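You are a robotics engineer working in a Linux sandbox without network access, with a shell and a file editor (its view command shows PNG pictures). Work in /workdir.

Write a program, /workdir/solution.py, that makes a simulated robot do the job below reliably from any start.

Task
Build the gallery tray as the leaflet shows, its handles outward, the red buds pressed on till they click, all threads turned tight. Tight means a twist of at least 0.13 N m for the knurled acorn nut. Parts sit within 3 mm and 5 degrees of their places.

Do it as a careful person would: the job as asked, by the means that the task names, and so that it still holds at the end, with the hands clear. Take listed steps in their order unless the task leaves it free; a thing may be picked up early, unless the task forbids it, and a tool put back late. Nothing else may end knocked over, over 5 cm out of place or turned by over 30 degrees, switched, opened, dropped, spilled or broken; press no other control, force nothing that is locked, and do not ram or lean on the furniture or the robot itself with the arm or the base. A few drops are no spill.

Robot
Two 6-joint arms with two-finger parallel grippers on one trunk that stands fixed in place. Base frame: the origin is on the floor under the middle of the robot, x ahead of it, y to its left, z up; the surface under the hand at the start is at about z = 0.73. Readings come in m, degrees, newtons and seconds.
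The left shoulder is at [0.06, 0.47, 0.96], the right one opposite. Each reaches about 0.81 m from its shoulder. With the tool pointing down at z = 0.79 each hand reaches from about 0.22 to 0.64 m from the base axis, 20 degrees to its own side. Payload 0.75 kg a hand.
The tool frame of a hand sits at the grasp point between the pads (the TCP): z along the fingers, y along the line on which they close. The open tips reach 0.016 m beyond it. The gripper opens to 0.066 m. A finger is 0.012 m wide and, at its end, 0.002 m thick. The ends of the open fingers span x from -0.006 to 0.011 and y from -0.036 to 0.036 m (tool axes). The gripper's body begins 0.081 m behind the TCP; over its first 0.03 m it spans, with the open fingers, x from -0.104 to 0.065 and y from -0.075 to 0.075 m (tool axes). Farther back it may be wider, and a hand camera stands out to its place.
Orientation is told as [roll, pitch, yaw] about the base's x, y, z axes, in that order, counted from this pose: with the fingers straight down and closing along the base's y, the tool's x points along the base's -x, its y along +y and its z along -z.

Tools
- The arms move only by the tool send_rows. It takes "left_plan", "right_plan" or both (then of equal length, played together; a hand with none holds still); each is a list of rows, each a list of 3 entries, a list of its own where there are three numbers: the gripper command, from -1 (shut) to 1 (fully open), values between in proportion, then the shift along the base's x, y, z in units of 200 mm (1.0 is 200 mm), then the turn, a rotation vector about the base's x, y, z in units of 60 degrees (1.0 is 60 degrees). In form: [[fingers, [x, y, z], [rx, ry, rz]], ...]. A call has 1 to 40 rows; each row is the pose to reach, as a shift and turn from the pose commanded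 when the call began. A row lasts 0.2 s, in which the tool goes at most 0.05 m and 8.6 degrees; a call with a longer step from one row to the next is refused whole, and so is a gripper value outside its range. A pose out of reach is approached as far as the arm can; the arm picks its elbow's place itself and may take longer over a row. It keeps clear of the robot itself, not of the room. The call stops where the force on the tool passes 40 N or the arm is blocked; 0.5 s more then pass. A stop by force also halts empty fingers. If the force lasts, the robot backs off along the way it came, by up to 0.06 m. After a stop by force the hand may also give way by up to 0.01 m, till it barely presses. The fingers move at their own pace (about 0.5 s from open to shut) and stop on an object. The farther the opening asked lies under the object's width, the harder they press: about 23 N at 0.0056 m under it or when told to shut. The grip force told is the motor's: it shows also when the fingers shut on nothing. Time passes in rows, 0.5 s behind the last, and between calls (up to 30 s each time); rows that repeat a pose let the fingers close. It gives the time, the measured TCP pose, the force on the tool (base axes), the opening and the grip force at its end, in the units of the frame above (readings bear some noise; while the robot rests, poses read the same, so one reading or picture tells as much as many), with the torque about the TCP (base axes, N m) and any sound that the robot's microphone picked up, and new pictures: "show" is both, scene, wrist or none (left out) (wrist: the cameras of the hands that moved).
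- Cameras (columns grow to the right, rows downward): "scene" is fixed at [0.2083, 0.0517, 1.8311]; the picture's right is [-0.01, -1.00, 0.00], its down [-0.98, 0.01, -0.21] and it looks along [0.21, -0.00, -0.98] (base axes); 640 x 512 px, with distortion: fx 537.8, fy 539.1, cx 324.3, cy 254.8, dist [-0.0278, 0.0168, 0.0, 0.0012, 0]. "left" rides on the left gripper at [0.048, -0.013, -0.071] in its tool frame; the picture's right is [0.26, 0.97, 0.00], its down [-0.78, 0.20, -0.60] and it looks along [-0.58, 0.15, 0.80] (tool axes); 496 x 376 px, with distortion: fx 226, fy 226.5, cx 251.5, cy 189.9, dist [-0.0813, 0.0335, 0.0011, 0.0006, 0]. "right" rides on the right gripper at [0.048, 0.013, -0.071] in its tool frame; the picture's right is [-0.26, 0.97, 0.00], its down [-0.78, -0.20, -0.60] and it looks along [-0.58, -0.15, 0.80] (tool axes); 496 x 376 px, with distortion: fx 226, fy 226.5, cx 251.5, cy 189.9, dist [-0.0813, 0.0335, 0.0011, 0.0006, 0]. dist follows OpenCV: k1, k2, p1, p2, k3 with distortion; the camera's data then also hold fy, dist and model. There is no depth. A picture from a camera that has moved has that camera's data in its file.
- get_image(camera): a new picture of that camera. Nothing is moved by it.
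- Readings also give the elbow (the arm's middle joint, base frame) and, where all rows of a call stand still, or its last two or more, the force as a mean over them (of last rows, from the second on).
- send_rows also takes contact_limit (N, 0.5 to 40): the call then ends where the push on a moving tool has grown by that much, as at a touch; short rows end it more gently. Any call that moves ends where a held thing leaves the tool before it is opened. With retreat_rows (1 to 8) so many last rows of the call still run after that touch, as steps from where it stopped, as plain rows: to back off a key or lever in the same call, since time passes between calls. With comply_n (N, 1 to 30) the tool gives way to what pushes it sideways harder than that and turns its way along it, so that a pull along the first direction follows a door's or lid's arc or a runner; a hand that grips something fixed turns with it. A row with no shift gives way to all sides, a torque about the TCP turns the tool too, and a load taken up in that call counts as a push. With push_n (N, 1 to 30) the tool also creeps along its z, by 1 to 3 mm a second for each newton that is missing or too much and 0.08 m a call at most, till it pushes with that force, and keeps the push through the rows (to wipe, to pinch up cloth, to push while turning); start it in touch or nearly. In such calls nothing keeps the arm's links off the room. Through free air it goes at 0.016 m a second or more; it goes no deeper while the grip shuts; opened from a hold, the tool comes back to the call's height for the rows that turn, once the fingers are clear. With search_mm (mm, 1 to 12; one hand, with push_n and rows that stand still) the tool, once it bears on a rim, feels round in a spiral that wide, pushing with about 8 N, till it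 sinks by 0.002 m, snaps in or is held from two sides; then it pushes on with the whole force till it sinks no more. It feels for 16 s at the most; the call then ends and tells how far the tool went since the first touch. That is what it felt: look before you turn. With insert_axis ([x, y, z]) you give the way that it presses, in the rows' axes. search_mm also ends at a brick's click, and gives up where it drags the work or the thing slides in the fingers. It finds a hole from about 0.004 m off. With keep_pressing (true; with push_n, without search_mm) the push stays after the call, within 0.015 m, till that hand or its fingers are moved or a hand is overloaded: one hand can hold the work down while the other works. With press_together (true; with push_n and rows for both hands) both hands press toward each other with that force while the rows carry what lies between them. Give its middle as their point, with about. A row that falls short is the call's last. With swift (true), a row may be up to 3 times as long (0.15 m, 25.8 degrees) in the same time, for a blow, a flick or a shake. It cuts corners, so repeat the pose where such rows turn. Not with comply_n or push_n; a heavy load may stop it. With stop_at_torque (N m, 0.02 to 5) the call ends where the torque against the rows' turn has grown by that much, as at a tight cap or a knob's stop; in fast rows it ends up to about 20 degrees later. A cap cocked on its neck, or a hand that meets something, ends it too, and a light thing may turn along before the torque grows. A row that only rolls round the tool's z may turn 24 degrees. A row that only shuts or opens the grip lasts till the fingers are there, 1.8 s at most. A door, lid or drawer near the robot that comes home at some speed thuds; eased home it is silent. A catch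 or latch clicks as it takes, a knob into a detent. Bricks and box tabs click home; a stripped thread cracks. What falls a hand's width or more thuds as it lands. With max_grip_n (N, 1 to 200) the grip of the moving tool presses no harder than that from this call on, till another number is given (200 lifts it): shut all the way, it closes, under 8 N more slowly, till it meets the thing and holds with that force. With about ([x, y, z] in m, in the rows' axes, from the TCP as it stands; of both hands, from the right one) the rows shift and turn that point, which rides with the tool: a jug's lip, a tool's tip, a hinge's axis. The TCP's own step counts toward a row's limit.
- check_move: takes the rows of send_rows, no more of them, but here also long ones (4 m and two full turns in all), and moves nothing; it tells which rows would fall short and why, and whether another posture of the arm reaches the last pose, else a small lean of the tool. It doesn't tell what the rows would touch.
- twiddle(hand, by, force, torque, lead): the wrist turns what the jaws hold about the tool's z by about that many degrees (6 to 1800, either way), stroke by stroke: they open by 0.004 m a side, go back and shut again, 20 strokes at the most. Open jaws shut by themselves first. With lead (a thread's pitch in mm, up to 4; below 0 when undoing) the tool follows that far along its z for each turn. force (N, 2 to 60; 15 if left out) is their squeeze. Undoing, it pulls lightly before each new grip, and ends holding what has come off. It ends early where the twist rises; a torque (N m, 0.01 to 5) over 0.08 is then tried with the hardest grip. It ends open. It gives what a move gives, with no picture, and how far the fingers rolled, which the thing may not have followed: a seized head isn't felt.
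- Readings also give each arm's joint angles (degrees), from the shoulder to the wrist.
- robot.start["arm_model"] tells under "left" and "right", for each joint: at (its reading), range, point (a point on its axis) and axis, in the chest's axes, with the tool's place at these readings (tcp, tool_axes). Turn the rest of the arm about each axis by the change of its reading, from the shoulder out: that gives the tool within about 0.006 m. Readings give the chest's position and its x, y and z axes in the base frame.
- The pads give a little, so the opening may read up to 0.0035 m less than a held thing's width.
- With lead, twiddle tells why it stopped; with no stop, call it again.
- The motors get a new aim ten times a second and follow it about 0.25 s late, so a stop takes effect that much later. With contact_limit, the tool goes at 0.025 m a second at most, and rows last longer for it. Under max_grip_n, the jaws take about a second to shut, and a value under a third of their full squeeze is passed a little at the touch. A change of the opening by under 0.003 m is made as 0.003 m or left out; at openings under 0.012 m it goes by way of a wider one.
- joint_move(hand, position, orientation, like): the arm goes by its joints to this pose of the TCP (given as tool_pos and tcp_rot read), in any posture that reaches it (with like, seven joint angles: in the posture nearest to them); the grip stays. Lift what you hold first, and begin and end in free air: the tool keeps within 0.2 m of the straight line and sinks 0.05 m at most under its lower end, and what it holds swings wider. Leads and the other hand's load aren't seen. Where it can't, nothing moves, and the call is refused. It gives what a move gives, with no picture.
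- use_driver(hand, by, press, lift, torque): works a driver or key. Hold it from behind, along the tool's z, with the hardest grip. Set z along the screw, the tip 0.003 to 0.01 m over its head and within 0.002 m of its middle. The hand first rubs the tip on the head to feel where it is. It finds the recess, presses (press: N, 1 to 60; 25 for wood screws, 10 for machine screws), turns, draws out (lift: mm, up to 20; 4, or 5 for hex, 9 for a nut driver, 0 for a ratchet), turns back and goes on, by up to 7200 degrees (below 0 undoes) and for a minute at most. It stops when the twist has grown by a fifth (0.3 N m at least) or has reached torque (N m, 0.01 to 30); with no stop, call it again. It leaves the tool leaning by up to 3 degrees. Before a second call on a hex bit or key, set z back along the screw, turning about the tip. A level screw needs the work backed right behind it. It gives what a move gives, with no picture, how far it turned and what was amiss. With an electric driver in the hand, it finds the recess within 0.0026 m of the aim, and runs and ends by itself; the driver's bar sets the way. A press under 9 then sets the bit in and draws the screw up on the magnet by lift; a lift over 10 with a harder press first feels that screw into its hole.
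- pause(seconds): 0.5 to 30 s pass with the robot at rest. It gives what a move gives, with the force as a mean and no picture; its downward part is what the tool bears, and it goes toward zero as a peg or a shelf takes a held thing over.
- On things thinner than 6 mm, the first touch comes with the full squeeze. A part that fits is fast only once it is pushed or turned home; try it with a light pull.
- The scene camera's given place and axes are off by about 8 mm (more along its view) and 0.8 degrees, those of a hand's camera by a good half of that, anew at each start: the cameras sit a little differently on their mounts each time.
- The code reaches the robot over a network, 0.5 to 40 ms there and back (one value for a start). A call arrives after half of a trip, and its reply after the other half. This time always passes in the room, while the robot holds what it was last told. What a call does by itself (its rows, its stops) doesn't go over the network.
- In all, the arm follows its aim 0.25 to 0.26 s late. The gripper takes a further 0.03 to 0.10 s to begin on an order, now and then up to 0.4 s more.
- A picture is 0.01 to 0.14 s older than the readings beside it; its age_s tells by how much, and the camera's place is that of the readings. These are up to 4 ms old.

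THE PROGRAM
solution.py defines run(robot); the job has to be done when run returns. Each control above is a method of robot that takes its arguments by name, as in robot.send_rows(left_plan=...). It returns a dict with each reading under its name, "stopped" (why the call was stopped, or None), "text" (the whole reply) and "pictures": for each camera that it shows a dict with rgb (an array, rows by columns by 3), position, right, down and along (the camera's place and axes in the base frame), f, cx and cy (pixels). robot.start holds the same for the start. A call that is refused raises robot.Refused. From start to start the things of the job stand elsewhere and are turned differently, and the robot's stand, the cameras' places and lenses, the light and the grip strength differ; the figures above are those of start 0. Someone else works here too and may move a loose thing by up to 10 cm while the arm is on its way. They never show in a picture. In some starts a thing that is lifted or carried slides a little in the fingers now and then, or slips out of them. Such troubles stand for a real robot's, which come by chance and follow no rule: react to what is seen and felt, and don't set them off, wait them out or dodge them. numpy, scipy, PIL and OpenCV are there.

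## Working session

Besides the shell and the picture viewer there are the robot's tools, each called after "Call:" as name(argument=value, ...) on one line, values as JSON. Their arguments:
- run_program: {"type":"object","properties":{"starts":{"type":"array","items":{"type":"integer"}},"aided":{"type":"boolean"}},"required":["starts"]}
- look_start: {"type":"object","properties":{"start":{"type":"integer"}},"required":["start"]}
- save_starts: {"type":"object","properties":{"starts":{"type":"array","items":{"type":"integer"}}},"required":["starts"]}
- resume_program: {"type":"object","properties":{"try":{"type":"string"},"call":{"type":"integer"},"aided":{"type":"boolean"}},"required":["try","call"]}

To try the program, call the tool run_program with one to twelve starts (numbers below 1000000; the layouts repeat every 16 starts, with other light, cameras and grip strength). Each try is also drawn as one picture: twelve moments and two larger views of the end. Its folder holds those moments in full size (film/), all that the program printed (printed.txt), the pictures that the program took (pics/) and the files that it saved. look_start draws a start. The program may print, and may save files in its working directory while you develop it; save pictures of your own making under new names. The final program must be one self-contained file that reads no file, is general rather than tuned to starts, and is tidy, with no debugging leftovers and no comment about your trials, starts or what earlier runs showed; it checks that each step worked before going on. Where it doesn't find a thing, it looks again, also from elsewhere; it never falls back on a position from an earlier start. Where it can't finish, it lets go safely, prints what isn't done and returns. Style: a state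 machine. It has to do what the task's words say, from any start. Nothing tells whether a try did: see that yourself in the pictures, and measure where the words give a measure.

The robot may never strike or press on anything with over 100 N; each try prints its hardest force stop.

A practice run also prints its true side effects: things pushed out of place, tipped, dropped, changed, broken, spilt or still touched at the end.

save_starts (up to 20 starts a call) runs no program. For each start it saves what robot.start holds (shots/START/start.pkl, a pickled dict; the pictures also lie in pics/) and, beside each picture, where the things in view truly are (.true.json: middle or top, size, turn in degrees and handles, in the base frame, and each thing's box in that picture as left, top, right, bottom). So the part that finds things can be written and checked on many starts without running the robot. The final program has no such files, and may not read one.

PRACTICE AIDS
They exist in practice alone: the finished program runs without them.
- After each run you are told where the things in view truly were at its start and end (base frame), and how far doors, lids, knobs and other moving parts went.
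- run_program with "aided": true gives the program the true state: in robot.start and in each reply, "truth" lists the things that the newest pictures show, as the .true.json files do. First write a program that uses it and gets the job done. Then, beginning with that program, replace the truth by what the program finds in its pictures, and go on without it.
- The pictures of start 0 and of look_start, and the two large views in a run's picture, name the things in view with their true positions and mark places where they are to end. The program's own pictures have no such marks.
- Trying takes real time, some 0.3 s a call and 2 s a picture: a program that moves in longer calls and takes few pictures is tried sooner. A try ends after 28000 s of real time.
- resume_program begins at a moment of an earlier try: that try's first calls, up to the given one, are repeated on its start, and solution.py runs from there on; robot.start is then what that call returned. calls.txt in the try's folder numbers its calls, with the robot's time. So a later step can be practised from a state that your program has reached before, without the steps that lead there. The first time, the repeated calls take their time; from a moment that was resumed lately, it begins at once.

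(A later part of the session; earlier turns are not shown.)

```bash
cd /workdir; cat src/e_arm.py
```

```text
# ---------------------------------------------------------------- the arms

LINKS = np.array([[0, 0, 0], [.0595, 0, .3], [0, 0, .2], [0, 0, .1], [0, 0, .1048], [0, 0, .095]])
LOWEST = np.array([-170, -95, 32, -120, 12, -168]) * DEG
HIGHEST = np.array([170, 67, 165, 120, 120, 168]) * DEG
DOWN = np.diag([-1., 1., -1.])
WIDE_OPEN = .066
WRIST_JUMP = .38 * DEG
YIELDING = np.array([1, 1, 1, 3, 3, 3])
# Points of the gripper (tool axes), each with the least x at which the robot lets it come near its trunk.
GUARDED = np.array([(0, 45, -86, 225), (0, -45, -86, 225), (31, 0, -85, 225), (0, 0, -139, 255), (0, 0, 0, 243),
                    (-100, 25, -90, 190), (-100, -25, -90, 190)]) * MM


class Setback(Exception):
    """A step didn't work out; the state machine goes on from what it then sees."""


class Stuck(Exception):
    """The job can't be finished."""


def camera_pose(picture):
    left, _, right = np.linalg.svd(np.c_[picture['right'], picture['down'], picture['along']])
    return left @ right, np.array(picture['position'])


class Hand:
    """An arm with its gripper and camera. Poses are true ones: the joints' readings plus the learnt errors."""

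    def __init__(self, robot, world, side):
        self.robot, self.world, self.side, self.sign = robot, world, side, -1 if side == 'left' else 1
        self.shoulder = np.array([.06, -self.sign * .47, .96])
        self.slots, self.errors = world.take_slots(15), np.zeros(15)
        self.lost, self.grip, self.fingers, self.clicks = False, 1., [], 0
        self.held, self.hold, self.caught, self.taken_from, self.picked_at = None, 0., False, None, None
        self.sag, self.unladen, self.laden, self.moves, self.adrift = np.zeros(6), np.zeros(6), False, 0, True
        self.read(robot.start)
        self.aim, self.last_look = self.chain(self.joints)[:2], self.joints
        self.wander = np.array([.6 * MM] * 3 + [.2 * DEG] * 3) ** 2
        world.covariance[self.slots, self.slots] = np.r_[(np.array([1.5, .4, .55, 2.8, 1.8, 2.6]) * DEG) ** 2,
                                                         (np.array([6, 2.5, 2]) * MM) ** 2, self.wander]
        self.joints = self.inverse(DOWN, np.array([.52, -self.sign * .3, .8]))
        world.measure(self.jacobian()[:3], np.diag((np.array([1.5, 2.5, 1.5]) * MM) ** -2), np.zeros(3))
        self.read(robot.start)
        self.camera = Thing(world, 'camera', *camera_pose(robot.start['pictures'][side]), doubt(4, 4, .4, .4), self)
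        self.mount = self.camera.own_R, self.camera.own_p
        self.fingers = [Thing(world, 'finger' + end, *self.pose(), np.zeros((6, 6)), self) for end in '+-']
        world.hands.append(self)
        self.read(robot.start)

    def chain(self, joints):
        """The tool's axes and place by the readings alone, and each joint's axis and place."""
        R, p, axes, places = np.eye(3), self.shoulder, [], []
        for angle, axis, link in zip(joints, 'zyyzyz', LINKS):
            axes.append(R[:, 2] * self.sign if axis == 'z' else R[:, 1])
            places.append(p)
            R = R @ (rot_z(self.sign * angle) if axis == 'z' else rot_y(angle))
            p = p + R @ link
        return R, p, np.array(axes), np.array(places)

    def inverse(self, R, p):
        """The joints' angles for one pose or a stack of them."""
        x, y, z = np.moveaxis(p - (LINKS[4, 2] + LINKS[5, 2]) * R[..., 2] - self.shoulder, -1, 0)
        far, upper, fore = np.sqrt(x * x + y * y + z * z), norm(LINKS[1]), LINKS[2, 2] + LINKS[3, 2]
        swivel, lean = np.arctan2(y, x), np.arctan2(np.hypot(x, y), z)
        first = lean - np.arccos(np.minimum((upper ** 2 + far ** 2 - fore ** 2) / (2 * upper * far), 1))
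        second = lean + np.arccos(np.minimum((fore ** 2 + far ** 2 - upper ** 2) / (2 * fore * far), 1))
        first = first - np.arctan2(LINKS[1, 0], LINKS[1, 2])
        along = np.stack([np.sin(second) * np.cos(swivel), np.sin(second) * np.sin(swivel), np.cos(second)], -1)
        across = np.stack([-np.sin(swivel), np.cos(swivel), 0 * swivel], -1)
        W = np.stack([np.cross(across, along), across, along], -2) @ R
        twist, roll = np.arctan2(W[..., 1, 2], W[..., 0, 2]), np.arctan2(W[..., 2, 1], -W[..., 2, 0])
        return np.stack([self.sign * swivel, first, second - first, self.sign * twist,
                         np.arccos(np.clip(W[..., 2, 2], -1, 1)), self.sign * roll], -1)

    def solve(self, R, p, near=None):
        """The readings at which the tool truly has this pose."""
        joints = self.inverse(turn(-self.errors[12:]) @ R, p - self.errors[6:9] - self.errors[9:12]) - self.errors[:6]
        middle = 0 if near is None else near[5]
        joints[..., 5] = (joints[..., 5] - middle + np.pi) % (2 * np.pi) - np.pi + middle
        return joints

    def room_from_trunk(self, joints):
        """For a stack of readings, how far the gripper stays from where the robot won't let it go."""
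        R, p = np.eye(3), self.shoulder
        for angles, axis, link in zip(joints.T, 'zyyzyz', LINKS):
            R = R @ Rotation.from_rotvec(np.outer(angles, (0, 0, self.sign) if axis == 'z' else (0, 1, 0))).as_matrix()
            p = p + R @ link
        x, _, z = (p[:, None] + GUARDED[:, :3] @ R.transpose(0, 2, 1)).T
        return (x.T + .55 * np.maximum(z.T - .866, 0) - GUARDED[:, 3]).min(1)

    def effort(self, R, p, start=None):
        """The cost of poses: for joints near their limits, for nearness to the trunk and for the way from start."""
        joints = self.solve(R, p)
        ease = np.array(np.minimum(joints - LOWEST, HIGHEST - joints).min(-1) / (14 * DEG))
        near = (ease > 0) & (p[..., 0] - np.maximum(R[..., 0, :], 0) @ [.05, 0, .14] < .32)
        if near.any():
            ease[near] = np.minimum(ease[near], self.room_from_trunk(joints[near]) / (15 * MM))
        way = 0 if start is None else .12 * abs(joints - start).max(-1)
        return np.where(ease > 0, .5 * np.maximum(1 - ease, 0) + way, np.inf)

    def pose(self):
        R, p = self.chain(self.joints + self.errors[:6])[:2]
        return turn(self.errors[12:]) @ R, p + self.errors[6:9] + self.errors[9:12]

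    @property
    def R(self):
        return self.pose()[0]

    @property
    def p(self):
        return self.pose()[1]

    def jacobian(self):
        _, p, axes, places = self.chain(self.joints + self.errors[:6])
        J = np.zeros((6, len(self.world.covariance)))
        J[:, self.slots] = np.c_[np.r_[np.cross(axes, p - places).T, axes.T], np.eye(6)[:, :3], np.eye(6)]
        return J

    def correct(self, change):
        self.errors += change

    def forget_posture(self, kept):
        """Lets the part of the error that goes with posture and load fade."""
        slots, covariance = self.slots[9:], self.world.covariance
        self.errors[9:] *= kept
        covariance[slots] *= kept
        covariance[:, slots] *= kept
        covariance[slots, slots] += (1 - kept ** 2) * self.wander

    def stand_at(self, joints, opening):
        moved = norm((joints - self.last_look) * [1, 1, 1, .6, .6, .25])
        self.forget_posture(np.exp(-(moved / .45) ** 2 - moved / 2))
        self.last_look = joints
        self.set_readings(joints, opening)

    def set_readings(self, joints, opening):
        self.joints, self.opening = joints, opening
        for finger_, end in zip(self.fingers, (1, -1)):
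            finger_.own_p = np.array([0, end * opening / 2, 0])

    def read(self, reply):
        name = self.side + '_'
        R = Rotation.from_euler('xyz', reply[name + 'tcp_rot'], degrees=True).as_matrix() @ DOWN
        self.set_readings(np.delete(reply[name + 'joint angles'], 2) * DEG, reply[name + 'opening'])
        self.sharpen(R, np.array(reply[name + 'tool_pos']))
        self.twist = -(reply[name + 'wrist_torque'] @ R[:, 2])

    def read_camera(self, picture):
        R, p = camera_pose(picture)
        R = R @ self.mount[0].T
        self.sharpen(R, p - R @ self.mount[1])

    def sharpen(self, R, p):
        """Refines the joints' angles by the tool's pose, which is told more finely."""
        rough_R, rough_p, axes, places = self.chain(self.joints)
        J = np.r_[np.cross(axes, rough_p - places).T / (.1 * MM), axes.T / (.06 * DEG), np.eye(6) / (.08 * DEG)]
        miss = np.r_[(p - rough_p) / (.1 * MM), turn_of(R @ rough_R.T) / (.06 * DEG), [0] * 6]
        self.joints = self.joints + np.linalg.lstsq(J, miss, rcond=None)[0]

    def send(self, rows, aim):
        try:
            reply = self.robot.send_rows(**{self.side + '_plan': rows})
        except self.robot.Refused as refusal:
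            raise Setback(f'a move was refused: {refusal}')
        self.read(reply)
        self.aim, self.clicks = aim, self.clicks + ('snap' in reply['text'])
        if reply['stopped']:
            self.aim, self.adrift = self.chain(self.joints)[:2], True
            raise Setback(reply['stopped'])

    def command(self, R, p):
        """Moves by the joints, after which the commanded pose is known; rows only add to it, and a stop upsets it."""
        angles = Rotation.from_matrix(R @ DOWN).as_euler('xyz', degrees=True)
        posture = np.insert(self.inverse(R, p) / DEG, 2, 0)
        try:
            reply = self.robot.joint_move(hand=self.side, position=p.tolist(), orientation=angles.tolist(),
                                          like=posture.tolist())
        except self.robot.Refused:
            return
        self.read(reply)
        self.aim, self.adrift = (self.chain(self.joints)[:2], True) if reply['stopped'] else ((R, p), False)
        if not self.laden:
            self.sag, self.moves = np.zeros(6), 1

    def slackness(self, joints):
        """How far each joint comes to rest past its aim under its load, and the play that its friction leaves it."""
        _, p, axes, places = self.chain(joints)
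        elbow, wrist, tool = ((np.cross(UP, point - places) * axes).sum(1) for point in (places[2], places[4], p))
        levers = .35 * elbow * (np.arange(6) == 1) + .35 * wrist + .3 * tool
        return self.sag + 3 * DEG * levers, np.array([.33, .2 + 1.4 * abs(levers[1]), .45, .1, .08, .33]) * DEG

    def follow(self, path, touching):
        """Plays a path of joint readings, each joint led by its sag and play; learns the sag unless touching."""
        sag, play = self.slackness(self.joints)
        lead = self.inverse(*self.aim) + sag - self.joints
        lead = np.clip(((lead + np.pi) % (2 * np.pi) - np.pi) / play, -1, 1)
        aims, last = [], len(path) - 1
        for index in range(last):
            ahead = path[min(index + 3, last)] - path[max(min(index, last - 3), 0)]
            lead = np.where(abs(ahead) > np.array([.03, .04, .05, .08, .06, .1]) * DEG, np.sign(ahead), lead / 2)
            sag, play = self.slackness(path[index + 1])
            aims.append(path[index + 1] - sag + lead * play)
        poses = [self.chain(joints)[:2] for joints in aims]
        while poses:
            (R0, p0), rows = self.aim, []
            R, p = R0, p0
            while poses and len(rows) < 40 and (not rows or norm(rows[-1][2]) < 2.7):
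                step, (R, p) = (R, p), poses[0]
                part = min(1, .048 / max(norm(p - step[1]), 1e-9), 8.4 * DEG / max(norm(turn_of(R @ step[0].T)), 1e-9))
                if part < 1:
                    R, p = turn(turn_of(R @ step[0].T) * part) @ step[0], step[1] + (p - step[1]) * part
                else:
                    poses.pop(0)
                rows.append([self.grip, ((p - p0) / .2).tolist(), (turn_of(R @ R0.T) / (60 * DEG)).tolist()])
            self.send(rows, (R, p))
        if not touching and not self.adrift:
            self.learn_sag(self.joints - aims[-1] - sag, lead, play)

    def learn_sag(self, excess, lead, play):
        """Takes in how far the joints rest off their aims; too much means that the commanded pose isn't as thought."""
        led, most = abs(lead) == 1, (4 if self.laden else 1.2) * DEG
        change = excess + np.where(led, lead * play, -np.clip(excess, -1.2 * play - .1 * DEG, 1.2 * play + .1 * DEG))
        if self.moves > 5 and not self.laden and abs((self.sag + change) * [1, 1, 1, .5, 1, .5]).max() > .7 * DEG:
            self.adrift = True
            return
        self.moves += 1
        if abs(change).max() < 1.3 * most:
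            self.sag = np.clip(self.sag + change / np.where(led, min(self.moves, 3), 1), -most, most)

    def change_load(self, laden):
        """Has the sag learnt anew: a heavy part was taken up or put down."""
        if laden != self.laden:
            self.sag, self.unladen = self.sag if laden else self.unladen, self.sag
        self.laden, self.moves = laden, int(not laden)

    def leg(self, start, R, p, pace, straight=True):
        """The joint readings, row by row, from start to a pose; pace is in m a row."""
        goal = self.solve(R, p, start if straight and norm(turn_of(self.chain(start)[0] @ R.T)) < .3 else None)
        if min((goal - LOWEST).min(), (HIGHEST - goal).min()) < -9 * DEG:
            raise Setback('a pose is out of reach')
        first, last = self.chain(start)[1], self.chain(goal)[1]

        def between(part):
            joints = start + (goal - start) * part
            turned, curved = self.chain(joints)[:2]
            direct = first + (last - first) * part
            place = direct if straight else np.r_[curved[:2], direct[2]]
            found = self.inverse(turned, place)
            found[5] += 2 * np.pi * np.round((joints[5] - found[5]) / (2 * np.pi))
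            return found if found[4] > 6 * DEG and abs(found - joints).max() < .5 else joints

        probes = [self.chain(between(part))[:2] for part in np.linspace(0, 1, 9)]
        length = 8 * max(norm(b[1] - a[1]) for a, b in zip(probes, probes[1:]))
        angle = 8 * max(norm(turn_of(b[0] @ a[0].T)) for a, b in zip(probes, probes[1:]))
        rows = max(length / pace, angle / (min(pace / .03, 1) ** .5 * 7 * DEG))
        if rows < 1 and length < 6 * MM:
            return [between(.7), goal]
        count = int(np.ceil(rows)) + 2
        speeds = np.minimum(np.minimum(np.arange(1, count + 1) / 1.6, np.arange(count, 0, -1) ** 1.5 / 4), 1)
        return [between(part) for part in np.cumsum(speeds) / speeds.sum()]

    def go(self, *legs, touching=False):
        """Runs through legs (R, p, pace[, straight])."""
        path = [self.joints]
        for leg in legs:
            path += self.leg(path[-1], *leg)
        self.follow(np.array(path), touching)
        if self.adrift and not touching:
            self.command(*self.aim)
        if not touching and norm(self.p - legs[-1][1]) > (.045 if self.laden else .025):
            raise Setback('the arm fell short of its aim')

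    def settle(self, R, p, tolerance, tries=3):
        for _ in range(tries):
            if norm((p - self.p) * [1, 1, .5]) < tolerance and norm(turn_of(R @ self.R.T)) < tolerance / .06:
                return
            self.go((R, p, .02))

    def levers(self, points):
        """How points that ride on the tool move with each joint (points x 3 x 6)."""
        _, _, axes, places = self.chain(self.joints + self.errors[:6])
        return np.cross(axes, points[:, None] - places - self.errors[6:9]).transpose(0, 2, 1)

    def line_up(self, own, targets, tolerance):
        """Brings points (tool axes) to where the shoulder alone lowers them on to their targets.

        Elbow and forearm stick and jump, so only the swivel and the wrist make the correction.
        """
        for attempt in range(5):
            points = self.p + own @ self.R.T
            J, miss = self.levers(points), targets - points
            J = np.r_[J[:, :2].reshape(-1, 6), 3 * J[:, 2].mean(0)[None], .03 * np.eye(6)[5:]]
            miss = np.r_[miss[:, :2].ravel(), 3 * miss[:, 2].mean(), 0]

            def fitted(free, pitch=0.):
                change = pitch * np.eye(6)[4]
                change[free] = np.linalg.lstsq(J[:, free], miss - J @ change, rcond=None)[0]
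                return np.linalg.norm((miss - J @ change)[:-2].reshape(-1, 2), axis=1).max(), change

            pitch = fitted([0, 1, 4, 5])[1][4]
            pitch = np.sign(pitch) * np.clip(abs(pitch), WRIST_JUMP, 1.5 * DEG)
            left, change = min(fitted([0, 1, 5]), fitted([0, 1, 5], pitch), key=lambda f: f[0] + .05 * abs(f[1][4]))
            if fitted([1])[0] < max(tolerance, left + .25 * MM) + .15 * MM * attempt:
                return
            change[1] = 0
            self.follow(self.joints + np.outer([0, .6, 1], change), False)

    def sink(self, height, firmly=False):
        """Lowers the tool to a height by the shoulder alone; firmly makes up once for what it falls short."""
        for attempt in range(1 + firmly):
            drop = self.p[2] - height
            if drop > .7 * MM:
                parts = np.r_[np.linspace(0, 1, int(drop / (3 * MM)) + 2), 1]
                angle = drop * (1 + attempt) / -self.levers(self.p[None])[0, 2, 1]
                self.follow(self.joints + np.outer(parts * angle, np.eye(6)[1]), True)

    def pushing(self, depth):
        """The change of the joints' aims that presses straight down, as if to go deeper by so much."""
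        lever = self.levers(self.p[None])[0, 2]
        return -depth * YIELDING * lever / (lever @ (YIELDING * lever))

    def press(self, depth, pace=3 * MM):
        """Presses on what the tool touches."""
        parts = np.r_[np.linspace(0, 1, int(depth / pace) + 2), 1]
        self.follow(self.joints + np.outer(parts, self.pushing(depth)), True)

    def relax(self):
        """Takes back the push on whatever the tool is touching."""
        self.follow(np.array([self.joints] * 2), True)

    def wiggle(self, R, p, radius, depth, yaw=0.):
        """Pressing down, feels round p at the present height in a growing spiral; turns to and fro by up to yaw."""
        path, push, p = [self.joints], self.pushing(depth), np.r_[p[:2], self.p[2]]
        for row in range(1, 25):
            part, angle = min(row / 18, 1), row * 2 * np.pi / 9
            turned = rot_z(yaw * part * np.sin(.6 * angle)) @ R
            path.append(self.solve(turned, p + radius * part * level(angle), path[0]) + push)
        self.follow(np.array(path + [self.solve(R, p, path[0]) + push] * 2), True)

    def set_grip(self, width):
        """Opens to this width, or shuts with None, in the rows that follow."""
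        self.grip = -1. if width is None else float(np.clip(2 * width / WIDE_OPEN - 1, -1, 1))

    def work_fingers(self, width):
        self.set_grip(width)
        self.send([[self.grip, [0, 0, 0], [0, 0, 0]]], self.aim)

    def roll(self, angle, step=23.8 * DEG):
        """Turns the tool about its own axis: clockwise, seen from behind, for an angle above 0."""
        R, p = self.aim
        angles = np.linspace(0, angle, int(np.ceil(abs(angle) / step)) + 1)[1:]
        rows = [[self.grip, [0, 0, 0], (R[:, 2] * a / (60 * DEG)).tolist()] for a in angles]
        self.send(rows, (R @ rot_z(angle), p))
```

```bash
cd /workdir; sed -n 1,500p src/f_plan.py | head -c 29500
```

```text
# ---------------------------------------------------------------- planning

Grip = namedtuple('Grip', 'cost R p pad closing width hold')
TIP = np.array([4.2, 0, 16.2]) * MM
# Large parts: where they are pinched (mm), along which own axis, how wide they are there and the fingers open (mm).
PINCHES = {
    'frame': [((0, 72 * s, 45), 1, 5.2, 22) for s in (1, -1)],
    'plate': [((0, 91.5 * s, 2.6), 1, 2.1, 14) for s in (1, -1)] + [((131.5 * s, 0, 3.5), 0, 2.1, 16) for s in (1, -1)],
    'rail': [((0, 71.8 * s, 1), 1, 14.6, 26) for s in (1, -1)] + [((114.6 * s, 0, 1), 0, 20.4, 32) for s in (1, -1)],
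    'handle': [((0, 0, 1.5), 0, 19.2, 25.5)] + [((0, 42 * s, 1.5), 0, 19.2, 28) for s in (1, -1)],
    'handle upside down': [((0, y, 6.5), 0, 19.2, 30) for y in (0, 42, -42)],
    'handle on edge': [((0, y, 4), 2, 8, 18) for y in (0, 42, -42)],
}
# Heavy parts: the least and the most (degrees) by which they droop from the pinch, as the grip is strong or weak.
DROOP = {'frame': (4, 9), 'plate': (1, 23), 'rail': (0, 2)}
# Small parts: the height on their axis (mm) that meets this point of the pads (tool axes, mm), to move or to mount them.
MOVING_HOLD = {'baluster': (15, (4.5, 0, 11)), 'nut': (9, (4.5, 0, 11)), 'rosette': (4, (4.2, 0, 13)),
               'bud': (8, (4.5, 0, 11))}
MOUNTING_HOLD = {'baluster': (20, (3, 0, 11)), 'nut': (7, (.5, 0, 11)), 'rosette': (4, (4, 0, 13.3)),
                 'bud': (7, (3, 0, 11))}
# Rolls at which a handle may be let go, with their costs: it then stands, leans on its loop or lies on edge.
RELEASE_ROLLS = {0: 0, 8: .3, -20: .4, -40: .8, 41: 3.5, 85: 4, 115: 4.5, -90: 7}
RIGHTS_ITSELF = {'baluster': 18, 'nut': 28, 'rosette': 28, 'bud': 24}
# The cost of putting a thing down in the tray's way, on the rail's battens or where the rail is to be handed on.
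KEEPING_FREE = {'way': 7, 'battens': 9, 'rail': 2}
STROKE = 164 * DEG
STUD_REACH = .576
LIFTING_REACH = .615
BODY_FACE = np.array([(x, y, -80) for x in (-100, -60, -20, 20, 60) for y in (-70, -25, 25, 70)]
                     + [(65, y, -59) for y in (-25, 25)]) * MM
MAP_CORNER, MAP_STEP, MAP_SHAPE = np.array([0, -.9]), 3 * MM, (340, 620)


def gripper_gap(points, opening):
    """How far points (tool axes) stay from the fingers and from the gripper's body and camera."""
    if not len(points):
        return 1.
    x, y, z = points.T / MM
    back, out = 16.2 - z, abs(y) - opening / 2 / MM
    fingers = np.max([-back, back - 100, .94 * (-.7 - .364 * back - x), .98 * (x - 9.1 - .19 * back), -out,
                      .92 * (out - 2.05 - .433 * back)], 0)
    body = np.max([z + 81, -104 - x, x - 65, abs(y) - 75], 0)
    camera = np.max([z + 60, abs(x - 50) - 22, abs(y) - 36], 0)
    return min(fingers.min(), body.min() - 4, camera.min() - 4) * MM


def gripper_corners(opening):
    """Eight corners of the fingers, then those of the body and the camera, in the tool's axes."""
    half = opening / 2 / MM
    return np.array([(x, side * y, z) for x, y, z in (
        (-.7, half + 1, 16.2), (9.1, half + 1, 16.2), (-4, half + 6, 7), (11, half + 6, 7), (68, 75, -77),
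        (-107, 75, -77), (75, 36, -56)) for side in (1, -1)]) * MM


def pointing(closing, pitch, down=-UP):
    """The tool's axes with the fingers closing along a direction and pitched about it."""
    z = turn(closing * pitch) @ down
    return np.c_[np.cross(closing, z), closing, z]


def upright(thing):
    return tilt_of(thing.R) < 9 * DEG or thing.kind in ('baluster', 'rosette') and tilt_of(thing.R) > 171 * DEG


def room_for(thing):
    """How far from the tray a part has to lie for the fingers to get at it."""
    return (19 if thing.kind == 'handle' else 6) * MM


def drooped(R, p, pad, degrees):
    """A part's pose after it has drooped from the point where it is pinched."""
    sag = turn(unit(np.cross(UP, p - pad)) * degrees * DEG)
    return sag @ R, pad + sag @ (p - pad)


def cells_of(points):
    cells = np.clip(((points[..., :2] - MAP_CORNER) / MAP_STEP).round().astype('i4'), 0, np.array(MAP_SHAPE) - 1)
    return cells[..., 0], cells[..., 1]


def hull_of(points):
    return cv2.convexHull(np.stack(cells_of(points)[::-1], 1).astype('i4'))


def gap_map(outlines):
    """A function that tells how far points stay, seen from above, from the hulls of these sets of points."""
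    free = np.ones(MAP_SHAPE, 'u1')
    for points in outlines:
        cv2.fillConvexPoly(free, hull_of(points), 0)
    gaps = cv2.distanceTransform(free, cv2.DIST_L2, 5) * MAP_STEP
    return lambda points: gaps[cells_of(points)]


def footprint(kind, step=.02):
    """Points all over a large part's plan."""
    low, high = CLOUDS[kind].min(0), CLOUDS[kind].max(0)
    xs, ys = (np.linspace(low[k], high[k], int((high[k] - low[k]) / step) + 2) for k in (0, 1))
    return np.array([(x, y, 0) for x in xs for y in ys])


class Obstacles:
    """Points on the things that a hand has to keep clear of, and a map of their heights."""

    def __init__(self, clouds, margin=5):
        self.points = np.concatenate(clouds + [np.zeros((0, 3))])
        heights = np.full(MAP_SHAPE, MAT_TOP)
        np.maximum.at(heights, cells_of(self.points), self.points[:, 2])
        self.heights = cv2.dilate(heights, np.ones((2 * margin + 1,) * 2))

    def under_body(self, Rs, ps):
        """For tool poses, how far the gripper's body stays above everything."""
        points = (BODY_FACE @ Rs.transpose(0, 2, 1)) + ps[:, None]
        return (points[..., 2] - self.heights[cells_of(points)]).min(1)


class Planner:
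    """Chooses grips, places and viewpoints that are in reach and clear of everything known."""

    def __init__(self, world, builder):
        self.world, self.builder = world, builder
        self.kept_free = {}

    def mat_axes(self):
        """The mat's axes with x to the robot's right and y away from it."""
        R = rot_z(heading(self.world.mat.R[:, 0]))
        return R if R[0, 1] > 0 else rot_z(np.pi) @ R

    def mat_grid(self, half_length, half_width, step):
        xs, ys = (np.linspace(-half, half, int(2 * half / step) + 1) for half in (half_length, half_width))
        return np.array([(x, y, 0) for x in xs for y in ys]) @ self.mat_axes().T + [*self.world.mat.p[:2], MAT_TOP]

    def span(self, p):
        """The level distance of points from the building arm's shoulder."""
        return np.linalg.norm((p - self.builder.shoulder)[..., :2], axis=-1)

    def haul(self, hand, p):
        """The shift toward its shoulder after which an arm has the strength to lift the frame from p."""
        way = (hand.shoulder - p) * [1, 1, 0]
        return unit(way) * max(norm(way) - LIFTING_REACH, 0)

    def obstacles(self, without=None):
        return Obstacles([t.cloud() for t in self.world.known() if t is not without])

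    def way_out(self, thing):
        """The shortest level shift after which a part can be lifted without catching under a large one."""
        heights, cloud = Obstacles([t.cloud() for t in self.world.known(*LARGE) if t is not thing], 2).heights, thing.cloud()
        shifts = (length * MM * level(angle * DEG) for length in range(0, 45, 4) for angle in range(0, 360, 30))
        return next((shift for shift in shifts if (heights[cells_of(cloud + shift)]
                                                   < np.maximum(cloud[:, 2], MAT_TOP) + 8 * MM).all()), np.zeros(3))

    def crowding(self, R, p, width, points, wanted=6 * MM):
        """The cost of a tool pose for what it comes close to; infinite where it collides."""
        corners = gripper_corners(width) @ R.T + p
        above = corners[:, 2] - self.world.floor_at(corners, 1.5 * MM)
        gap = gripper_gap((points[(abs(points - p) < .17).all(1)] - p) @ R, width)
        if above[8:].min() < 0 or above[:8].min() < -2 * MM or gap < min(wanted - 4 * MM, -3 * MM):
            return np.inf
        x, y, z = ((np.r_[corners, [p - .27 * R[:, 2]]] - self.world.mat.p) @ self.mat_axes()).T
        outside = max((y - BOARD[1] - .04 - .4 * z).max(), 2.4 * (abs(x).max() - BOARD[0] - .115), 0)
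        return (.6 * max(wanted - gap, 0) / (6 * MM) + 2 * (gap < wanted - 5 * MM) + 50 * outside
                + .3 * max(1 - above[8:].min() / .015, 0))

    def off_the_floor(self, grip):
        """The grip, raised a little if the fingertips need that."""
        corners = gripper_corners(grip.width)[:8] @ grip.R.T + grip.p
        lift = np.clip((self.world.floor_at(corners, 1.5 * MM) + .7 * MM - corners[:, 2]).max(), 0, 3 * MM)
        return grip._replace(cost=grip.cost + 100 * lift, p=grip.p + lift * UP)

    def small_grips(self, thing, mounting):
        """Grips across a small part's axis; one that lies may also be taken end to end."""
        height, pad = (MOUNTING_HOLD if mounting else MOVING_HOLD)[thing.kind]
        hold, axis = 2 * RADIUS[thing.kind], UP if upright(thing) else thing.R[:, 2]
        at, along = thing.middle + axis * (height * MM - HEIGHT[thing.kind] / 2), level(heading(axis))
        slants = (0,) if mounting else (0, 14, -14, 26, -26, 36, -36, 45, -45)
        if upright(thing) or axis[2] < -.97 and not mounting:
            tools = [(pointing(level(yaw * DEG), pitch * DEG), (pitch / 80) ** 2)
                     for yaw in range(0, 360, 15) for pitch in slants]
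        elif mounting:
            return
        else:
            tools = [(turn(along * lean * DEG) @ pointing(side * np.cross(UP, along), pitch * DEG),
                      (pitch / 80) ** 2 + abs(lean) / 14)
                     for side in (1, -1) for pitch in range(-48, 49, 6) for lean in (0, 16, -16)]
        margins = ((13, 0, 0), (7, 0, .4), (7, 3.5, .8))[:2 if mounting else 3]
        for (R, cost), (spare, edge, dearer) in product(tools, margins):
            p = at - R @ (pad - np.array([edge, 0, 0])) * MM
            yield Grip(cost + dearer, R, p, at, R[:, 1], hold + spare * MM, hold)
        if abs(axis[2]) < .6 and thing.kind != 'rosette':
            hold = HEIGHT[thing.kind]
            for side, pitch, (spare, edge, dearer) in product((1, -1), slants, ((10, 0, 1), (7, 3.5, 1.8))):
                R = pointing(side * along, pitch * DEG)
                p = thing.middle - R @ (pad - np.array([edge, 0, 0])) * MM
                yield Grip(dearer + abs(pitch) / 60, R, p, thing.middle, side * axis, hold + spare * MM, hold)

    def large_grips(self, thing, pinches, leans=(0,)):
        R, p = thing.pose()
        pad = np.array([3, 0, -4]) * MM if thing.kind == 'frame' else TIP
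        pitches = (0, 8, -8, 16, -16, 24, -24, 32, -32)[:5 if thing.kind == 'plate' else 9]
        for (place, axis, hold, width), side, pitch, lean in product(pinches, (1, -1), pitches, leans):
            at, closing, down = p + R @ place * MM, side * R[:, axis], R[:, 0 if axis == 2 else 2]
            tool = turn(unit(np.cross(UP, at - p)) * lean * DEG) @ pointing(closing, pitch * DEG,
                                                                            -down * np.sign(down[2]))
            cost = (pitch / (12 if thing.kind == 'plate' else 28)) ** 2 + lean / 40
            cost += 1.8 * (thing.kind == 'handle' and place[1] != 0 or thing.kind == 'rail' and axis == 0)
            lift = UP * 4.9 * MM * abs(np.sin(pitch * DEG))
            yield Grip(cost, tool, at + lift - tool @ pad, at, closing, width * MM, hold * MM)

    def loop_grips(self, handle):
        """Grips on the apex of a handle's loop, which is round, so that the handle may lie at any roll."""
        R, p = handle.pose()
        at, across = p + R @ LOOP_APEX * MM, unit(np.cross(UP, R[:, 1]))
        depth = np.clip(at[2] - self.world.floor_at(at) - 1 * MM, 3.5 * MM, 8 * MM)
        for side, pitch, lean in product((1, -1), (0, 15, -15), (0, 12, -12, 24, -24)[:5 if depth > 7 * MM else 3]):
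            tool = turn(np.cross(across, UP) * lean * DEG) @ pointing(side * across, pitch * DEG)
            cost = 1.5 * upright(handle) + (pitch / 20) ** 2 + (lean / 20) ** 2
            yield Grip(cost, tool, at - tool @ (TIP - depth * UP), at, tool[:, 1], 19 * MM, 8.5 * MM)

    def handle_grips(self, handle, mounting):
        across, _, up = handle.R[2]
        if up > .8 and abs(across) < .25:
            pinches = PINCHES['handle']
        elif mounting or up > -.8 and abs(across) < .8:
            pinches = []
        else:
            pinches = PINCHES['handle upside down' if up < -.8 else 'handle on edge']
        return [*self.large_grips(handle, pinches), *(() if mounting else self.loop_grips(handle))]

    def grips(self, thing, mounting):
        if thing.kind in RADIUS:
            return self.small_grips(thing, mounting)
        if thing.kind == 'handle':
            return self.handle_grips(thing, mounting)
        sides = 4 if thing.kind == 'rail' and not mounting else 2
        return self.large_grips(thing, PINCHES[thing.kind][:sides])

    def best_pick(self, thing, hands, grips, goals):
        """The cheapest (cost, hand, grip) that can take the thing and bring it to one of the goals, or None."""
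        obstacles, grips = self.obstacles(thing), list(grips)
        if not grips:
            return None
        Rs, ps = np.array([g.R for g in grips]), np.array([g.p for g in grips])
        variety = sum(.8 * ((Rs * R).sum((1, 2)) > 1 + 2 * np.cos(25 * DEG)) for R in thing.spurned)
        options = [(cost + grip.cost, hand, grip) for hand in hands for cost, grip in zip(
            hand.effort(Rs, ps, hand.joints) + hand.effort(Rs, ps + .1 * UP) / 2 + variety, grips) if cost < np.inf]
        best, least = (np.inf,), goals.least if goals else 0
        for cost, hand, grip in sorted(options, key=lambda option: option[0]):
            if cost + least >= best[0]:
                break
            grip = self.off_the_floor(grip._replace(cost=cost))
            cost = grip.cost + self.crowding(grip.R, grip.p, grip.width, obstacles.points)
            start = hand.solve(grip.R, grip.p)
            if thing.kind == 'frame':
                cost += max(72 - hand.solve(grip.R, grip.p + .06 * UP)[2] / DEG, 0) / 14
                cost += 10 * norm(self.haul(hand, thing.p))
            if thing.kind == 'handle':
                by_loop = (grip.pad - thing.p) @ thing.R[:, 2] > 10 * MM
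                rest = thing.cloud()[(CLOUDS['handle'][:, 2] > 10 * MM) != by_loop]
                cost += 600 * max(2 * MM - gripper_gap((rest - grip.p) @ grip.R, grip.width), 0)
            if cost + least < best[0]:
                if goals:
                    poses = [drooped(*thing.pose(), grip.pad, degrees) for degrees in DROOP.get(thing.kind, [0])]
                    cost += max(self.best_goal(hand, grip.R.T @ R, (p - grip.p) @ grip.R, grip.hold, goals, start,
                                               obstacles)[0] for R, p in poses)
                best = (cost, hand, grip) if cost < best[0] else best
        return best if best[0] < np.inf else None

    def best_goal(self, hand, own_R, own_p, hold, goals, start, obstacles):
        """The cheapest of the goals for a thing held like this: cost, the tool's pose and the goal's index."""
        Rs, ps, costs = goals.tool_poses(own_R, own_p)
        lowest = (Rs[:, 2] @ gripper_corners(hold)[8:].T).min(1) + ps[:, 2]
        costs, best = np.where(lowest > MAT_TOP, costs, np.inf), (np.inf, None, None, None)
        open_ = np.flatnonzero(costs < np.inf)
        costs[open_] += hand.effort(Rs[open_], ps[open_], start)
        open_ = np.flatnonzero(costs < np.inf)
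        costs[open_] += hand.effort(Rs[open_], ps[open_] + goals.rise * UP) / 2
        costs[open_] += 150 * np.maximum(4 * MM - obstacles.under_body(Rs[open_], ps[open_]), 0)
        for index in np.argsort(costs)[:40]:
            if costs[index] < best[0]:
                cost = costs[index] + self.crowding(Rs[index], ps[index], hold + goals.spare, obstacles.points,
                                                    goals.gap)
                best = (cost, Rs[index], ps[index], index) if cost < best[0] else best
        return best

    def free_places(self, thing, preference):
        """Goals for putting a thing down on the mat; preference(turn, middles) tells what each costs."""
        small, obstacles, room = thing.kind in RADIUS, self.obstacles(thing), room_for(thing)
        gap_at = gap_map([t.cloud() for t in self.world.known() if t is not thing])
        kept = [(KEEPING_FREE[name], gap_map([outline])) for name, outline in self.kept_free.items()
                if thing.kind not in ('frame', name)]
        middle = (CLOUDS[thing.kind].min(0) + CLOUDS[thing.kind].max(0)) / 2
        spots, Rs, ps, costs = self.mat_grid(*(BOARD - .018), .02), [], [], []
        for posture, posture_cost in self.postures(thing):
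            for yaw in range(0, 360, 15):
                R = rot_z(yaw * DEG) @ posture
                origins = spots - (R @ middle) * [1, 1, 0] - UP * (CLOUDS[thing.kind] @ R[2]).min()
                if small:
                    plan, width, inside = spots[:, None], .014, self.world.inside_mat(spots) - .012
                else:
                    plan, width = origins[:, None] + footprint(thing.kind) @ R.T, 0
                    feet = FEET['frame'] * .9 if thing.kind == 'rail' else FEET[thing.kind]
                    inside = self.world.inside_mat(origins[:, None] + feet @ R.T).min(1) - .006
                gap = gap_at(plan).min(1) - width
                cost = posture_cost + preference(R, spots) + 25 * np.maximum(.03 - gap, 0) + 20 * np.maximum(
                    .015 - inside, 0) + .3 * np.linalg.norm(spots - thing.p, axis=1)
                for weight, kept_gap_at in kept:
                    kept_gap = kept_gap_at(plan).min(1) - width
                    cost += weight * (kept_gap < room + 2 * MM) + 15 * np.maximum(room + .02 - kept_gap, 0)
                if small and abs(R[2, 2]) < .3:
                    cost += self.righting_effort(R[:, 2], spots, obstacles)
                good = np.flatnonzero((gap > .007) & (inside > 0))
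                ranks = np.unique((np.linspace(0, 1, 45 if small else 150) ** 2 * len(good)).astype(int))[:-1]
                good = good[np.argsort(cost[good])[ranks]]
                Rs.append(np.broadcast_to(R, (len(good), 3, 3)))
                ps.append(origins[good])
                costs.append(cost[good])
        return Goals(*map(np.concatenate, (Rs, ps, costs)), spare=(6 if thing.kind == 'handle' else 10) * MM)

    def postures(self, thing):
        """The ways up in which a thing may be put down, with their costs; a small part may lean toward the hand."""
        if thing.kind == 'handle' and not upright(thing):
            return [(self.mat_axes() @ rot_y(roll * DEG), cost) for roll, cost in RELEASE_ROLLS.items()
                    if rot_y(roll * DEG)[2] @ thing.R[2] > -.2]
        if thing.kind not in RADIUS:
            return [(self.mat_axes(), 0.)]
        axis, approach = thing.R[:, 2], thing.parent.R[:, 2] if thing.parent else -UP
        postures = []
        for end in (axis, -axis) if thing.kind in ('baluster', 'rosette') else (axis,):
            righting = swing(end, UP)
            relief = turn_of(swing(righting @ approach, -UP))
            tilts = [tilt for tilt in np.linspace(0, RIGHTS_ITSELF[thing.kind], 4) if tilt * DEG <= norm(relief) < 2.8]
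            postures += [(turn(unit(relief) * tilt * DEG) @ righting @ thing.R, tilt / 30) for tilt in tilts]
        if thing.kind != 'rosette' and abs(axis @ approach) < .9:
            lying = swing(axis, level(heading(axis if abs(axis[2]) < .7 else -approach * axis[2])))
            postures.append((lying @ thing.R, 2.5))
        elif thing.kind != 'rosette' and axis[2] < -.9:
            postures += [(swing(axis, unit(level(yaw * DEG) - .9 * UP)) @ thing.R, 2.5) for yaw in range(0, 360, 45)]
        return postures

    def righting_effort(self, axis, spots, obstacles):
        """The cost of taking a part that lies at these spots from beyond its tip, so as to stand it up."""
        costs = []
        for side in (1, -1):
            R = pointing(side * unit(np.cross(UP, axis)), side * 40 * DEG)
            ps = spots + 9 * MM * UP - R @ TIP * .7
            room = obstacles.under_body(np.broadcast_to(R, (len(ps), 3, 3)), ps)
            costs.append(self.builder.effort(R, ps) + 150 * np.maximum(6 * MM - room, 0))
        return np.minimum(np.min(costs, 0), 3)

    def handy(self, kind):
        """The preference for places from which the building arm can go on with a part."""
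        def preference(R, middles):
            if kind == 'rail':
                span = np.minimum(*(self.span(middles + side * .072 * R[:, 1]) for side in (1, -1)))
            else:
                span = self.span(middles)
            return 8 * np.maximum(span - .5, 0) + 25 * np.maximum(span - .565, 0) + 5 * np.maximum(.33 - span, 0)

        return preference

    def seat_goals(self, frame, seats):
        """Goals for mounting a part on one of these seats. A nut's lets the wrist make a whole stroke; with the
        plate, a stud ends in the finger's hollow back."""
        Rs, ps, owners = [], [], []
        for seat in seats:
            p = frame.p + frame.R @ seat.p
            turns = [frame.R @ R for R in seat.turns]
            if seat.kind in RADIUS:
                turns = [frame.R @ rot_z(yaw * DEG) @ DOWN for yaw in range(0, 360, 15)]
            if seat.kind == 'nut':
                turns = [turns[0] @ rot_z(self.builder.solve(turns[0], p)[5] - STROKE + 8 * DEG)]
            Rs, ps, owners = Rs + turns, ps + [p] * len(turns), owners + [seat] * len(turns)
        goals = Goals(Rs, ps, [seat.failures for seat in owners], seat.top - seat.p[2] + .03, 6 * MM,
                      (-12 if seat.kind == 'plate' else 1) * MM, seat.kind in RADIUS)
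        goals.seats = owners
        return goals

    def plate_effort(self, R, p):
        """The cost of lowering the plate on to a frame with these axes at these places."""
        costs = []
        for out in (R[:, 1], -R[:, 1]):
            for closing, pitch in product((out, -out), (0, 8, -8, 16, -16)):
                tools = [turn(np.cross(UP, out) * degrees * DEG) @ pointing(closing, pitch * DEG)
                         for degrees in DROOP['plate']]
                efforts = [sum(self.builder.effort(tool, p + out * .0915 + z * UP - tool @ TIP) for z in (.025, .115))
                           for tool in tools]
                costs.append(np.maximum(*efforts) + (pitch / 30) ** 2)
        return np.min(costs, 0)

    def stud_span(self, R, p):
        return self.span(p[..., None, :] + np.c_[STUDS, np.zeros(6)] * MM @ R.T).max(-1)

    def footing(self, R, p):
        return self.world.inside_mat(p[..., None, :] + FEET['frame'] @ R.T).min(-1)

    def takes_plate(self, frame):
        """Whether the frame stands on the mat, along it, where the plate can be lowered on to it."""
        R, p = frame.pose()
        others = [t.cloud() for t in self.world.loose('rail')]
        return (self.footing(R, p) > 0 and abs(R[:, 0] @ self.mat_axes()[:, 0]) > .92 and self.plate_effort(R, p) < .55
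                and gap_map(others)(p + footprint('plate') @ R.T).min() > 4 * MM)

    def blockers(self, way):
        hull = hull_of(way)
        return [t for t in self.world.loose('handle', *RADIUS) if room_for(t) / MAP_STEP > -max(
            cv2.pointPolygonTest(hull, (float(y), float(x)), True) for (y, x), in hull_of(t.cloud()))]

    def way(self, *poses):
        """The outline that the plate, with the fingers at its ends, sweeps between these poses."""
        outline = np.array([(x * a, y * b, 0) for x, y in ((137, 97), (158, 15)) for a in (1, -1) for b in (1, -1)])
        return np.concatenate([p + outline * MM @ R.T for R, p in poses])

    def staging_place(self, frame):
        """Where the frame is to take the plate."""
        if self.takes_plate(frame):
            return frame.pose()
        R, spots = self.mat_axes(), self.mat_grid(*(BOARD - .02), .02)
        gap = gap_map([t.cloud() for t in self.world.loose('plate', 'rail')])(spots[:, None] + footprint('plate') @ R.T)
        costs = 2 * self.plate_effort(R, spots) + 3 * self.stud_span(R, spots) + 40 * np.maximum(.012 - gap.min(1), 0)
        costs[(self.footing(R, spots) < 8 * MM) | (gap.min(1) <= 0)] = np.inf
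        best = min(np.argsort(costs)[:40], key=lambda k: costs[k] + .35 * len(self.blockers(self.way((R, spots[k])))))
        return R, spots[best]

    def workable(self, frame):
        return self.stud_span(*frame.pose()) < STUD_REACH and self.footing(*frame.pose()) > 0

    def building_place(self, start):
        """Where the tray is to be built: on the mat, with every stud in easy reach, and little in the way there."""
        R, spots = self.mat_axes(), self.mat_grid(*(BOARD - .02), .01)
        spans = self.stud_span(R, spots)
        costs = (15 * np.maximum(spans - .535, 0) + 100 * np.maximum(spans - .562, 0)
                 + 6 * abs((spots - start[1]) @ R[:, 1]) + 60 * np.maximum(.022 - self.footing(R, spots), 0))
        best = min(np.argsort(costs)[:50],
                   key=lambda k: costs[k] + .3 * len(self.blockers(self.way(start, (R, spots[k])))))
        return R, spots[best]

    def relay_place(self, tray):
        """The outline of the place where the right hand is to lay the rail for the left one."""
        R, spots, plan = self.mat_axes(), self.mat_grid(*(BOARD - [.115, .075]), .015), footprint('rail')
        gap_at = gap_map([self.way(tray), self.kept_free.get('battens', tray[1][None])])
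        gap = gap_at(spots[:, None] + plan @ R.T).min(1)
        stretch = self.span((spots + .115 * R[:, 0]) * [1, -1, 1])
        costs = self.handy('rail')(R, spots) + 10 * np.maximum(stretch - .56, 0) + 60 * np.maximum(.025 - gap, 0)
        outlines = {k: spots[k] + plan * 1.1 @ R.T for k in np.argsort(costs)[:40]}
        return outlines[min(outlines, key=lambda k: costs[k] + .3 * len(self.blockers(outlines[k])))]

    def viewpoint(self, hand, target, distance, lowest, sight=-UP, keep_off=np.zeros((0, 3))):
        """A tool pose that shows the target clear of the fingers, as nearly along sight as may be; or None."""
        Rs = np.array([rot_z(yaw * DEG) @ rot_y(-pitch * DEG) @ DOWN for yaw in range(0, 360, 15)
                       for pitch in (-25, -12, 0, 12, 25, 38)])
        sights = Rs @ unit(np.array([-.25, .05 * -hand.sign, .96]))
        ps = target - sights * distance - Rs @ hand.camera.own_p
        ps[:, 2] = np.maximum(ps[:, 2], lowest - (Rs[:, 2] @ gripper_corners(WIDE_OPEN).T).min(1))
        costs = hand.effort(Rs, ps, hand.joints) + 1.2 * np.linalg.norm(sights - sight, axis=1)
        costs[abs((ps - self.world.mat.p) @ self.mat_axes()[:, 0]) > BOARD[0]] = np.inf
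        for index in np.argsort(costs)[:60]:
            R, p = Rs[index], ps[index]
            if costs[index] < np.inf and gripper_gap((keep_off - p) @ R, WIDE_OPEN) > .04 and self.crowding(
                    R, p, WIDE_OPEN, keep_off[:0]) < .5:
                return R, p
        return None


class Goals:
    """Poses at which a carried thing may end, with their costs. rise is how far above them it must get too,
    spare how much wider the fingers open there, gap the room that they should have."""

    def __init__(self, Rs, ps, costs, rise=.1, spare=10 * MM, gap=6 * MM, of_tool=False):
        self.Rs, self.ps, self.costs = np.array(Rs), np.array(ps), np.array(costs, float)
        self.rise, self.spare, self.gap, self.of_tool = rise, spare, gap, of_tool
        self.least = self.costs.min(initial=np.inf)

    def tool_poses(self, own_R, own_p):
        Rs = self.Rs if self.of_tool else self.Rs @ own_R.T
        return Rs, self.ps - Rs @ own_p, self.costs


class Seat:
    """The place of one part on the frame (its axes, mm), with the part's own holes and the studs' height there."""

    def __init__(self, kind, at, height, turns=(0,), holes=((0, 0),)):
        self.kind, self.p, self.turns = kind, np.array([*at, height]) * MM, [rot_z(a * DEG) for a in turns]
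        self.holes = np.c_[holes, np.zeros(len(holes))] * MM
        self.top = (75.6 if at in MIDDLE_STUDS else 78) * MM
        self.part, self.fast, self.failures = None, kind not in ('nut', 'bud'), 0
        self.unchecked, self.turned, self.firm_strokes = False, 0., 0

    @property
    def done(self):
        return bool(self.part) and self.fast


def tray_seats():
    return ([Seat('plate', (0, 0), 22, (0, 180), STUDS)] + [Seat('baluster', at, 24.2) for at in STUDS]
            + [Seat('rail', (0, 0), 54, (0, 180), STUDS)]
            + [Seat('handle', (x, 0), 62, (yaw,), ((0, 45), (0, -45))) for x, yaw in ((112, 0), (-112, 180))]
            + [Seat('nut', at, 70) for at in CORNER_STUDS] + [Seat('rosette', at, 62) for at in MIDDLE_STUDS]
            + [Seat('bud', at, 70) for at in MIDDLE_STUDS])
```

```bash
cd /workdir; grep -n "SETBACK" runs/040_start63/trace.txt | cut -c1-150 | head -20; ./tt 040_start63 118 160 200 | cut -c1-200
```

```text
64:  36   64.4     SETBACK stopped in row 12 (left hand): the held thing left the tool; the commanded pose is now the measured one
142:  95  177.4     SETBACK the baluster slipped out of the fingers
147:  96  178.3     SETBACK stopped in row 1 (left hand): the held thing left the tool; the commanded pose is now the measured one
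160: 101  185.1       SETBACK there is no way to take the handle
171: 105  191.3       SETBACK there is no way to take the handle
182: 109  199.1       SETBACK there is no way to take the handle
217: 134  233.4     SETBACK stopped in row 4 (left hand): the held thing left the tool; the commanded pose is now the measured one
241: 145  255.2     SETBACK the plate is not where it was
258: 151  265.1       SETBACK there is no way to take the plate
271: 155  269.1       SETBACK there is no way to take the plate
285: 160  273.8       SETBACK there is no way to take the plate
298: 164  277.8       SETBACK there is no way to take the plate
311: 168  282.0       SETBACK there is no way to take the plate
324: 172  286.0       SETBACK there is no way to take the plate
337: 176  290.0       SETBACK there is no way to take the plate
351: 181  294.7       SETBACK there is no way to take the plate
 119 212.3 sink 757.7 miss 0.8 off [-0.1 -0.2 -0.7] op13.9 Fz6
 120 213.0 fingers [] -> 2.7
 121 215.7 go l 1 [445.4 343. 808.1] miss [-2.8 1.1 -4.5] [0.1 1. 0.5] op2.7 Fz-8
 122 215.7 look l 122 plat*:0.81/137 | plate[-0.2 -0.1 0.6]t10/10
 122 215.7 mount [[seat-plate[0 0]]]
 122 215.7 engage []
 123 218.6 go l 1 [442.1 342.9 868.5] miss [-1.2 0.1 0.1] [0.4 0.1 -0.3] op2.7 Fz-7
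 124 223.3 go l 2 [448.2 49.3 864.8] miss [2.7 0.1 3. ] [-0.4 -0.5 0. ] op3.4 Fz-2
 124 223.3 post_watcher []
 126 227.2 look l 126 hand:0.42/39X plat*:0.75/112/s21 | plate[-0.8 0.9 2.2]t8/9
 127 227.2 look r 127 fing*:0.42/53X fram:0.88/187 plat:0.93/361 | frame[-0.8 0.9 -0.1]t0/0 plate[-1.3 0.8 -0.3]t9/9
 128 229.2 go l 1 [446.2 48.5 861.1] miss [3.4 1.9 -0.8] [-0.5 0. 0.2] op4.4 Fz-4
 129 229.2 look l 129 hand:0.36/32X plat*:0.75/210/s21 | plate[-0.5 0.2 0.5]t10/10
 130 229.2 look r 130 fing*:0.37/53X fram:0.89/150 plat:0.93/357 | frame[-0.8 0.9 -0.1]t0/0 plate[-0.5 0.8 0.4]t10/10
 131 231.1 go l 1 [443.8 48.7 853.1] miss [2.2 0.5 -1.2] [-0.1 -0. 0. ] op5.1 Fz-6
 132 231.1 look l 132 fram:0.00/110X hand:0.18/28X plat*:0.73/283/s15 | frame[-0.8 0.9 -0.1]t0/0 plate[-1.1 0.2 1.2]t9/9
 133 231.1 look r 133 fing*:0.14/53X fram:0.91/136 plat:0.94/361 | frame[-0.8 0.9 -0.1]t0/0 plate[-1. 0.1 0.2]t9/9
 134 233.4 !! stopped in row 4 (left hand): the held thing left the tool
 134 233.4 SETBACK stopped in row 4 (left hand): the held thing left the tool
 134 233.4 lower [left]
 134 233.4 forget [plate@[537 41 831]]
 135 234.3 fingers [0.007] -> 6.1
 137 236.8 joint_move left None [0.4443, 0.0447, 0.9094] [-28.3, 0.1, 90.8]
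 137 236.8 go l 1 [440.5 45.2 900.1] miss [2.3 -2.9 9.7] [-1.1 -0.6 -0.1] op6.1 Fz0
 138 237.5 fingers [0.066] -> 65.7
 139 238.4 ===== plate
 141 245.3 go l 2 [509.9 84.4 880.7] miss [-0.4 -0.8 0.6] [0.1 0. -0.2] op65.9 Fz2
 142 245.3 look l 142 fram:0.02/683X rail:0.00/68X rose:0.00/42X | frame[-0.8 0.9 -0.1]t0/0
 142 245.3 grasp [plate@[515 30 740],[left]]
 144 255.2 go l 2 [425.2 48.1 784.1] miss [-8.7 -9.5 7.6] [-0.8 -0. -1.1] op12.9 Fz10
 145 255.2 forget [plate@[515 30 740]]
 145 255.2 look l 145 fram:0.61/251/s28 plat:0.06/288X/s20 rail:0.18/10X hand:0.27/49X | frame[-2.7 0.9 -0.1]t0/0
 145 255.2 SETBACK the plate is not where it was
 146 256.8 fingers [0.0199] -> 19.4
 147 258.8 go l 1 [412.1 37. 859.5] miss [2.6 3.5 -4.1] [0.4 0. 0.5] op19.6 Fz-4
 147 258.8 ===== plate
 148 262.1 go l 1 [454.6 33.4 878.7] miss [5.4 5. -1.4] [0. 0. 0.8] op65.7 Fz-1
 149 262.1 look l 149 fram:0.03/619X/s31 rail:0.29/286X | frame[-3.7 1.9 -0.1]t0/0
 149 262.1 transfer [[plate@[541 0 791]]]
 149 262.1 grasp [plate@[541 0 791],[left,right]]
 150 265.1 go l 1 [491.9 9.6 880.2] miss [3.9 4.2 -0.4] [0.3 -0.2 0.2] op65.7 Fz0
 151 265.1 look l 151 fram:0.23/70X/s15 plat:0.37/485X/s26 rail:0.86/163 | frame[-3.7 1.6 -0.1]t0/0
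 151 265.1 SETBACK there is no way to take the plate
 152 266.1 fingers [0.066] -> 65.7
 153 267.4 go l 1 [495.7 14.1 900. ] miss [0.3 0.4 -1.4] [-0. 0.1 0.1] op65.7 Fz-4
 153 267.4 ===== plate
 153 267.4 transfer [[plate@[540 0 791]]]
 153 267.4 grasp [plate@[540 0 791],[left,right]]
 154 269.1 go l 1 [491.8 9.7 880.1] miss [2.2 0.5 0.5] [-0.1 -0.2 0.3] op65.7 Fz4
 155 269.1 look l 155 fram:0.08/66X plat:0.37/469X rail:0.88/175 rose:0.00/16X | frame[-3.7 1.6 -0.1]t0/0
 155 269.1 SETBACK there is no way to take the plate
 156 270.1 fingers [0.066] -> 65.7
 157 271.4 go l 1 [493.7 10.3 899.2] miss [0.1 -0.3 0.5] [-0. 0. -0.3] op65.7 Fz-2
 157 271.4 ===== plate
 157 271.4 transfer [[plate@[540 0 791]]]
 157 271.4 grasp [plate@[540 0 791],[left,right]]
 159 273.8 joint_move left None [0.4942, 0.0162, 0.8746] [0.0, 22.9, 165.2]
 159 273.8 go l 1 [491.7 9.7 880.2] miss [-1. 3.6 -6.1] [0.7 0.5 0.3] op65.7 Fz0
 160 273.8 look l 160 fram:0.02/60X plat:0.44/437X rail:0.78/146 hand:0.35/30X | frame[-3.7 1.6 -0.1]t0/0
 160 273.8 SETBACK there is no way to take the plate
```

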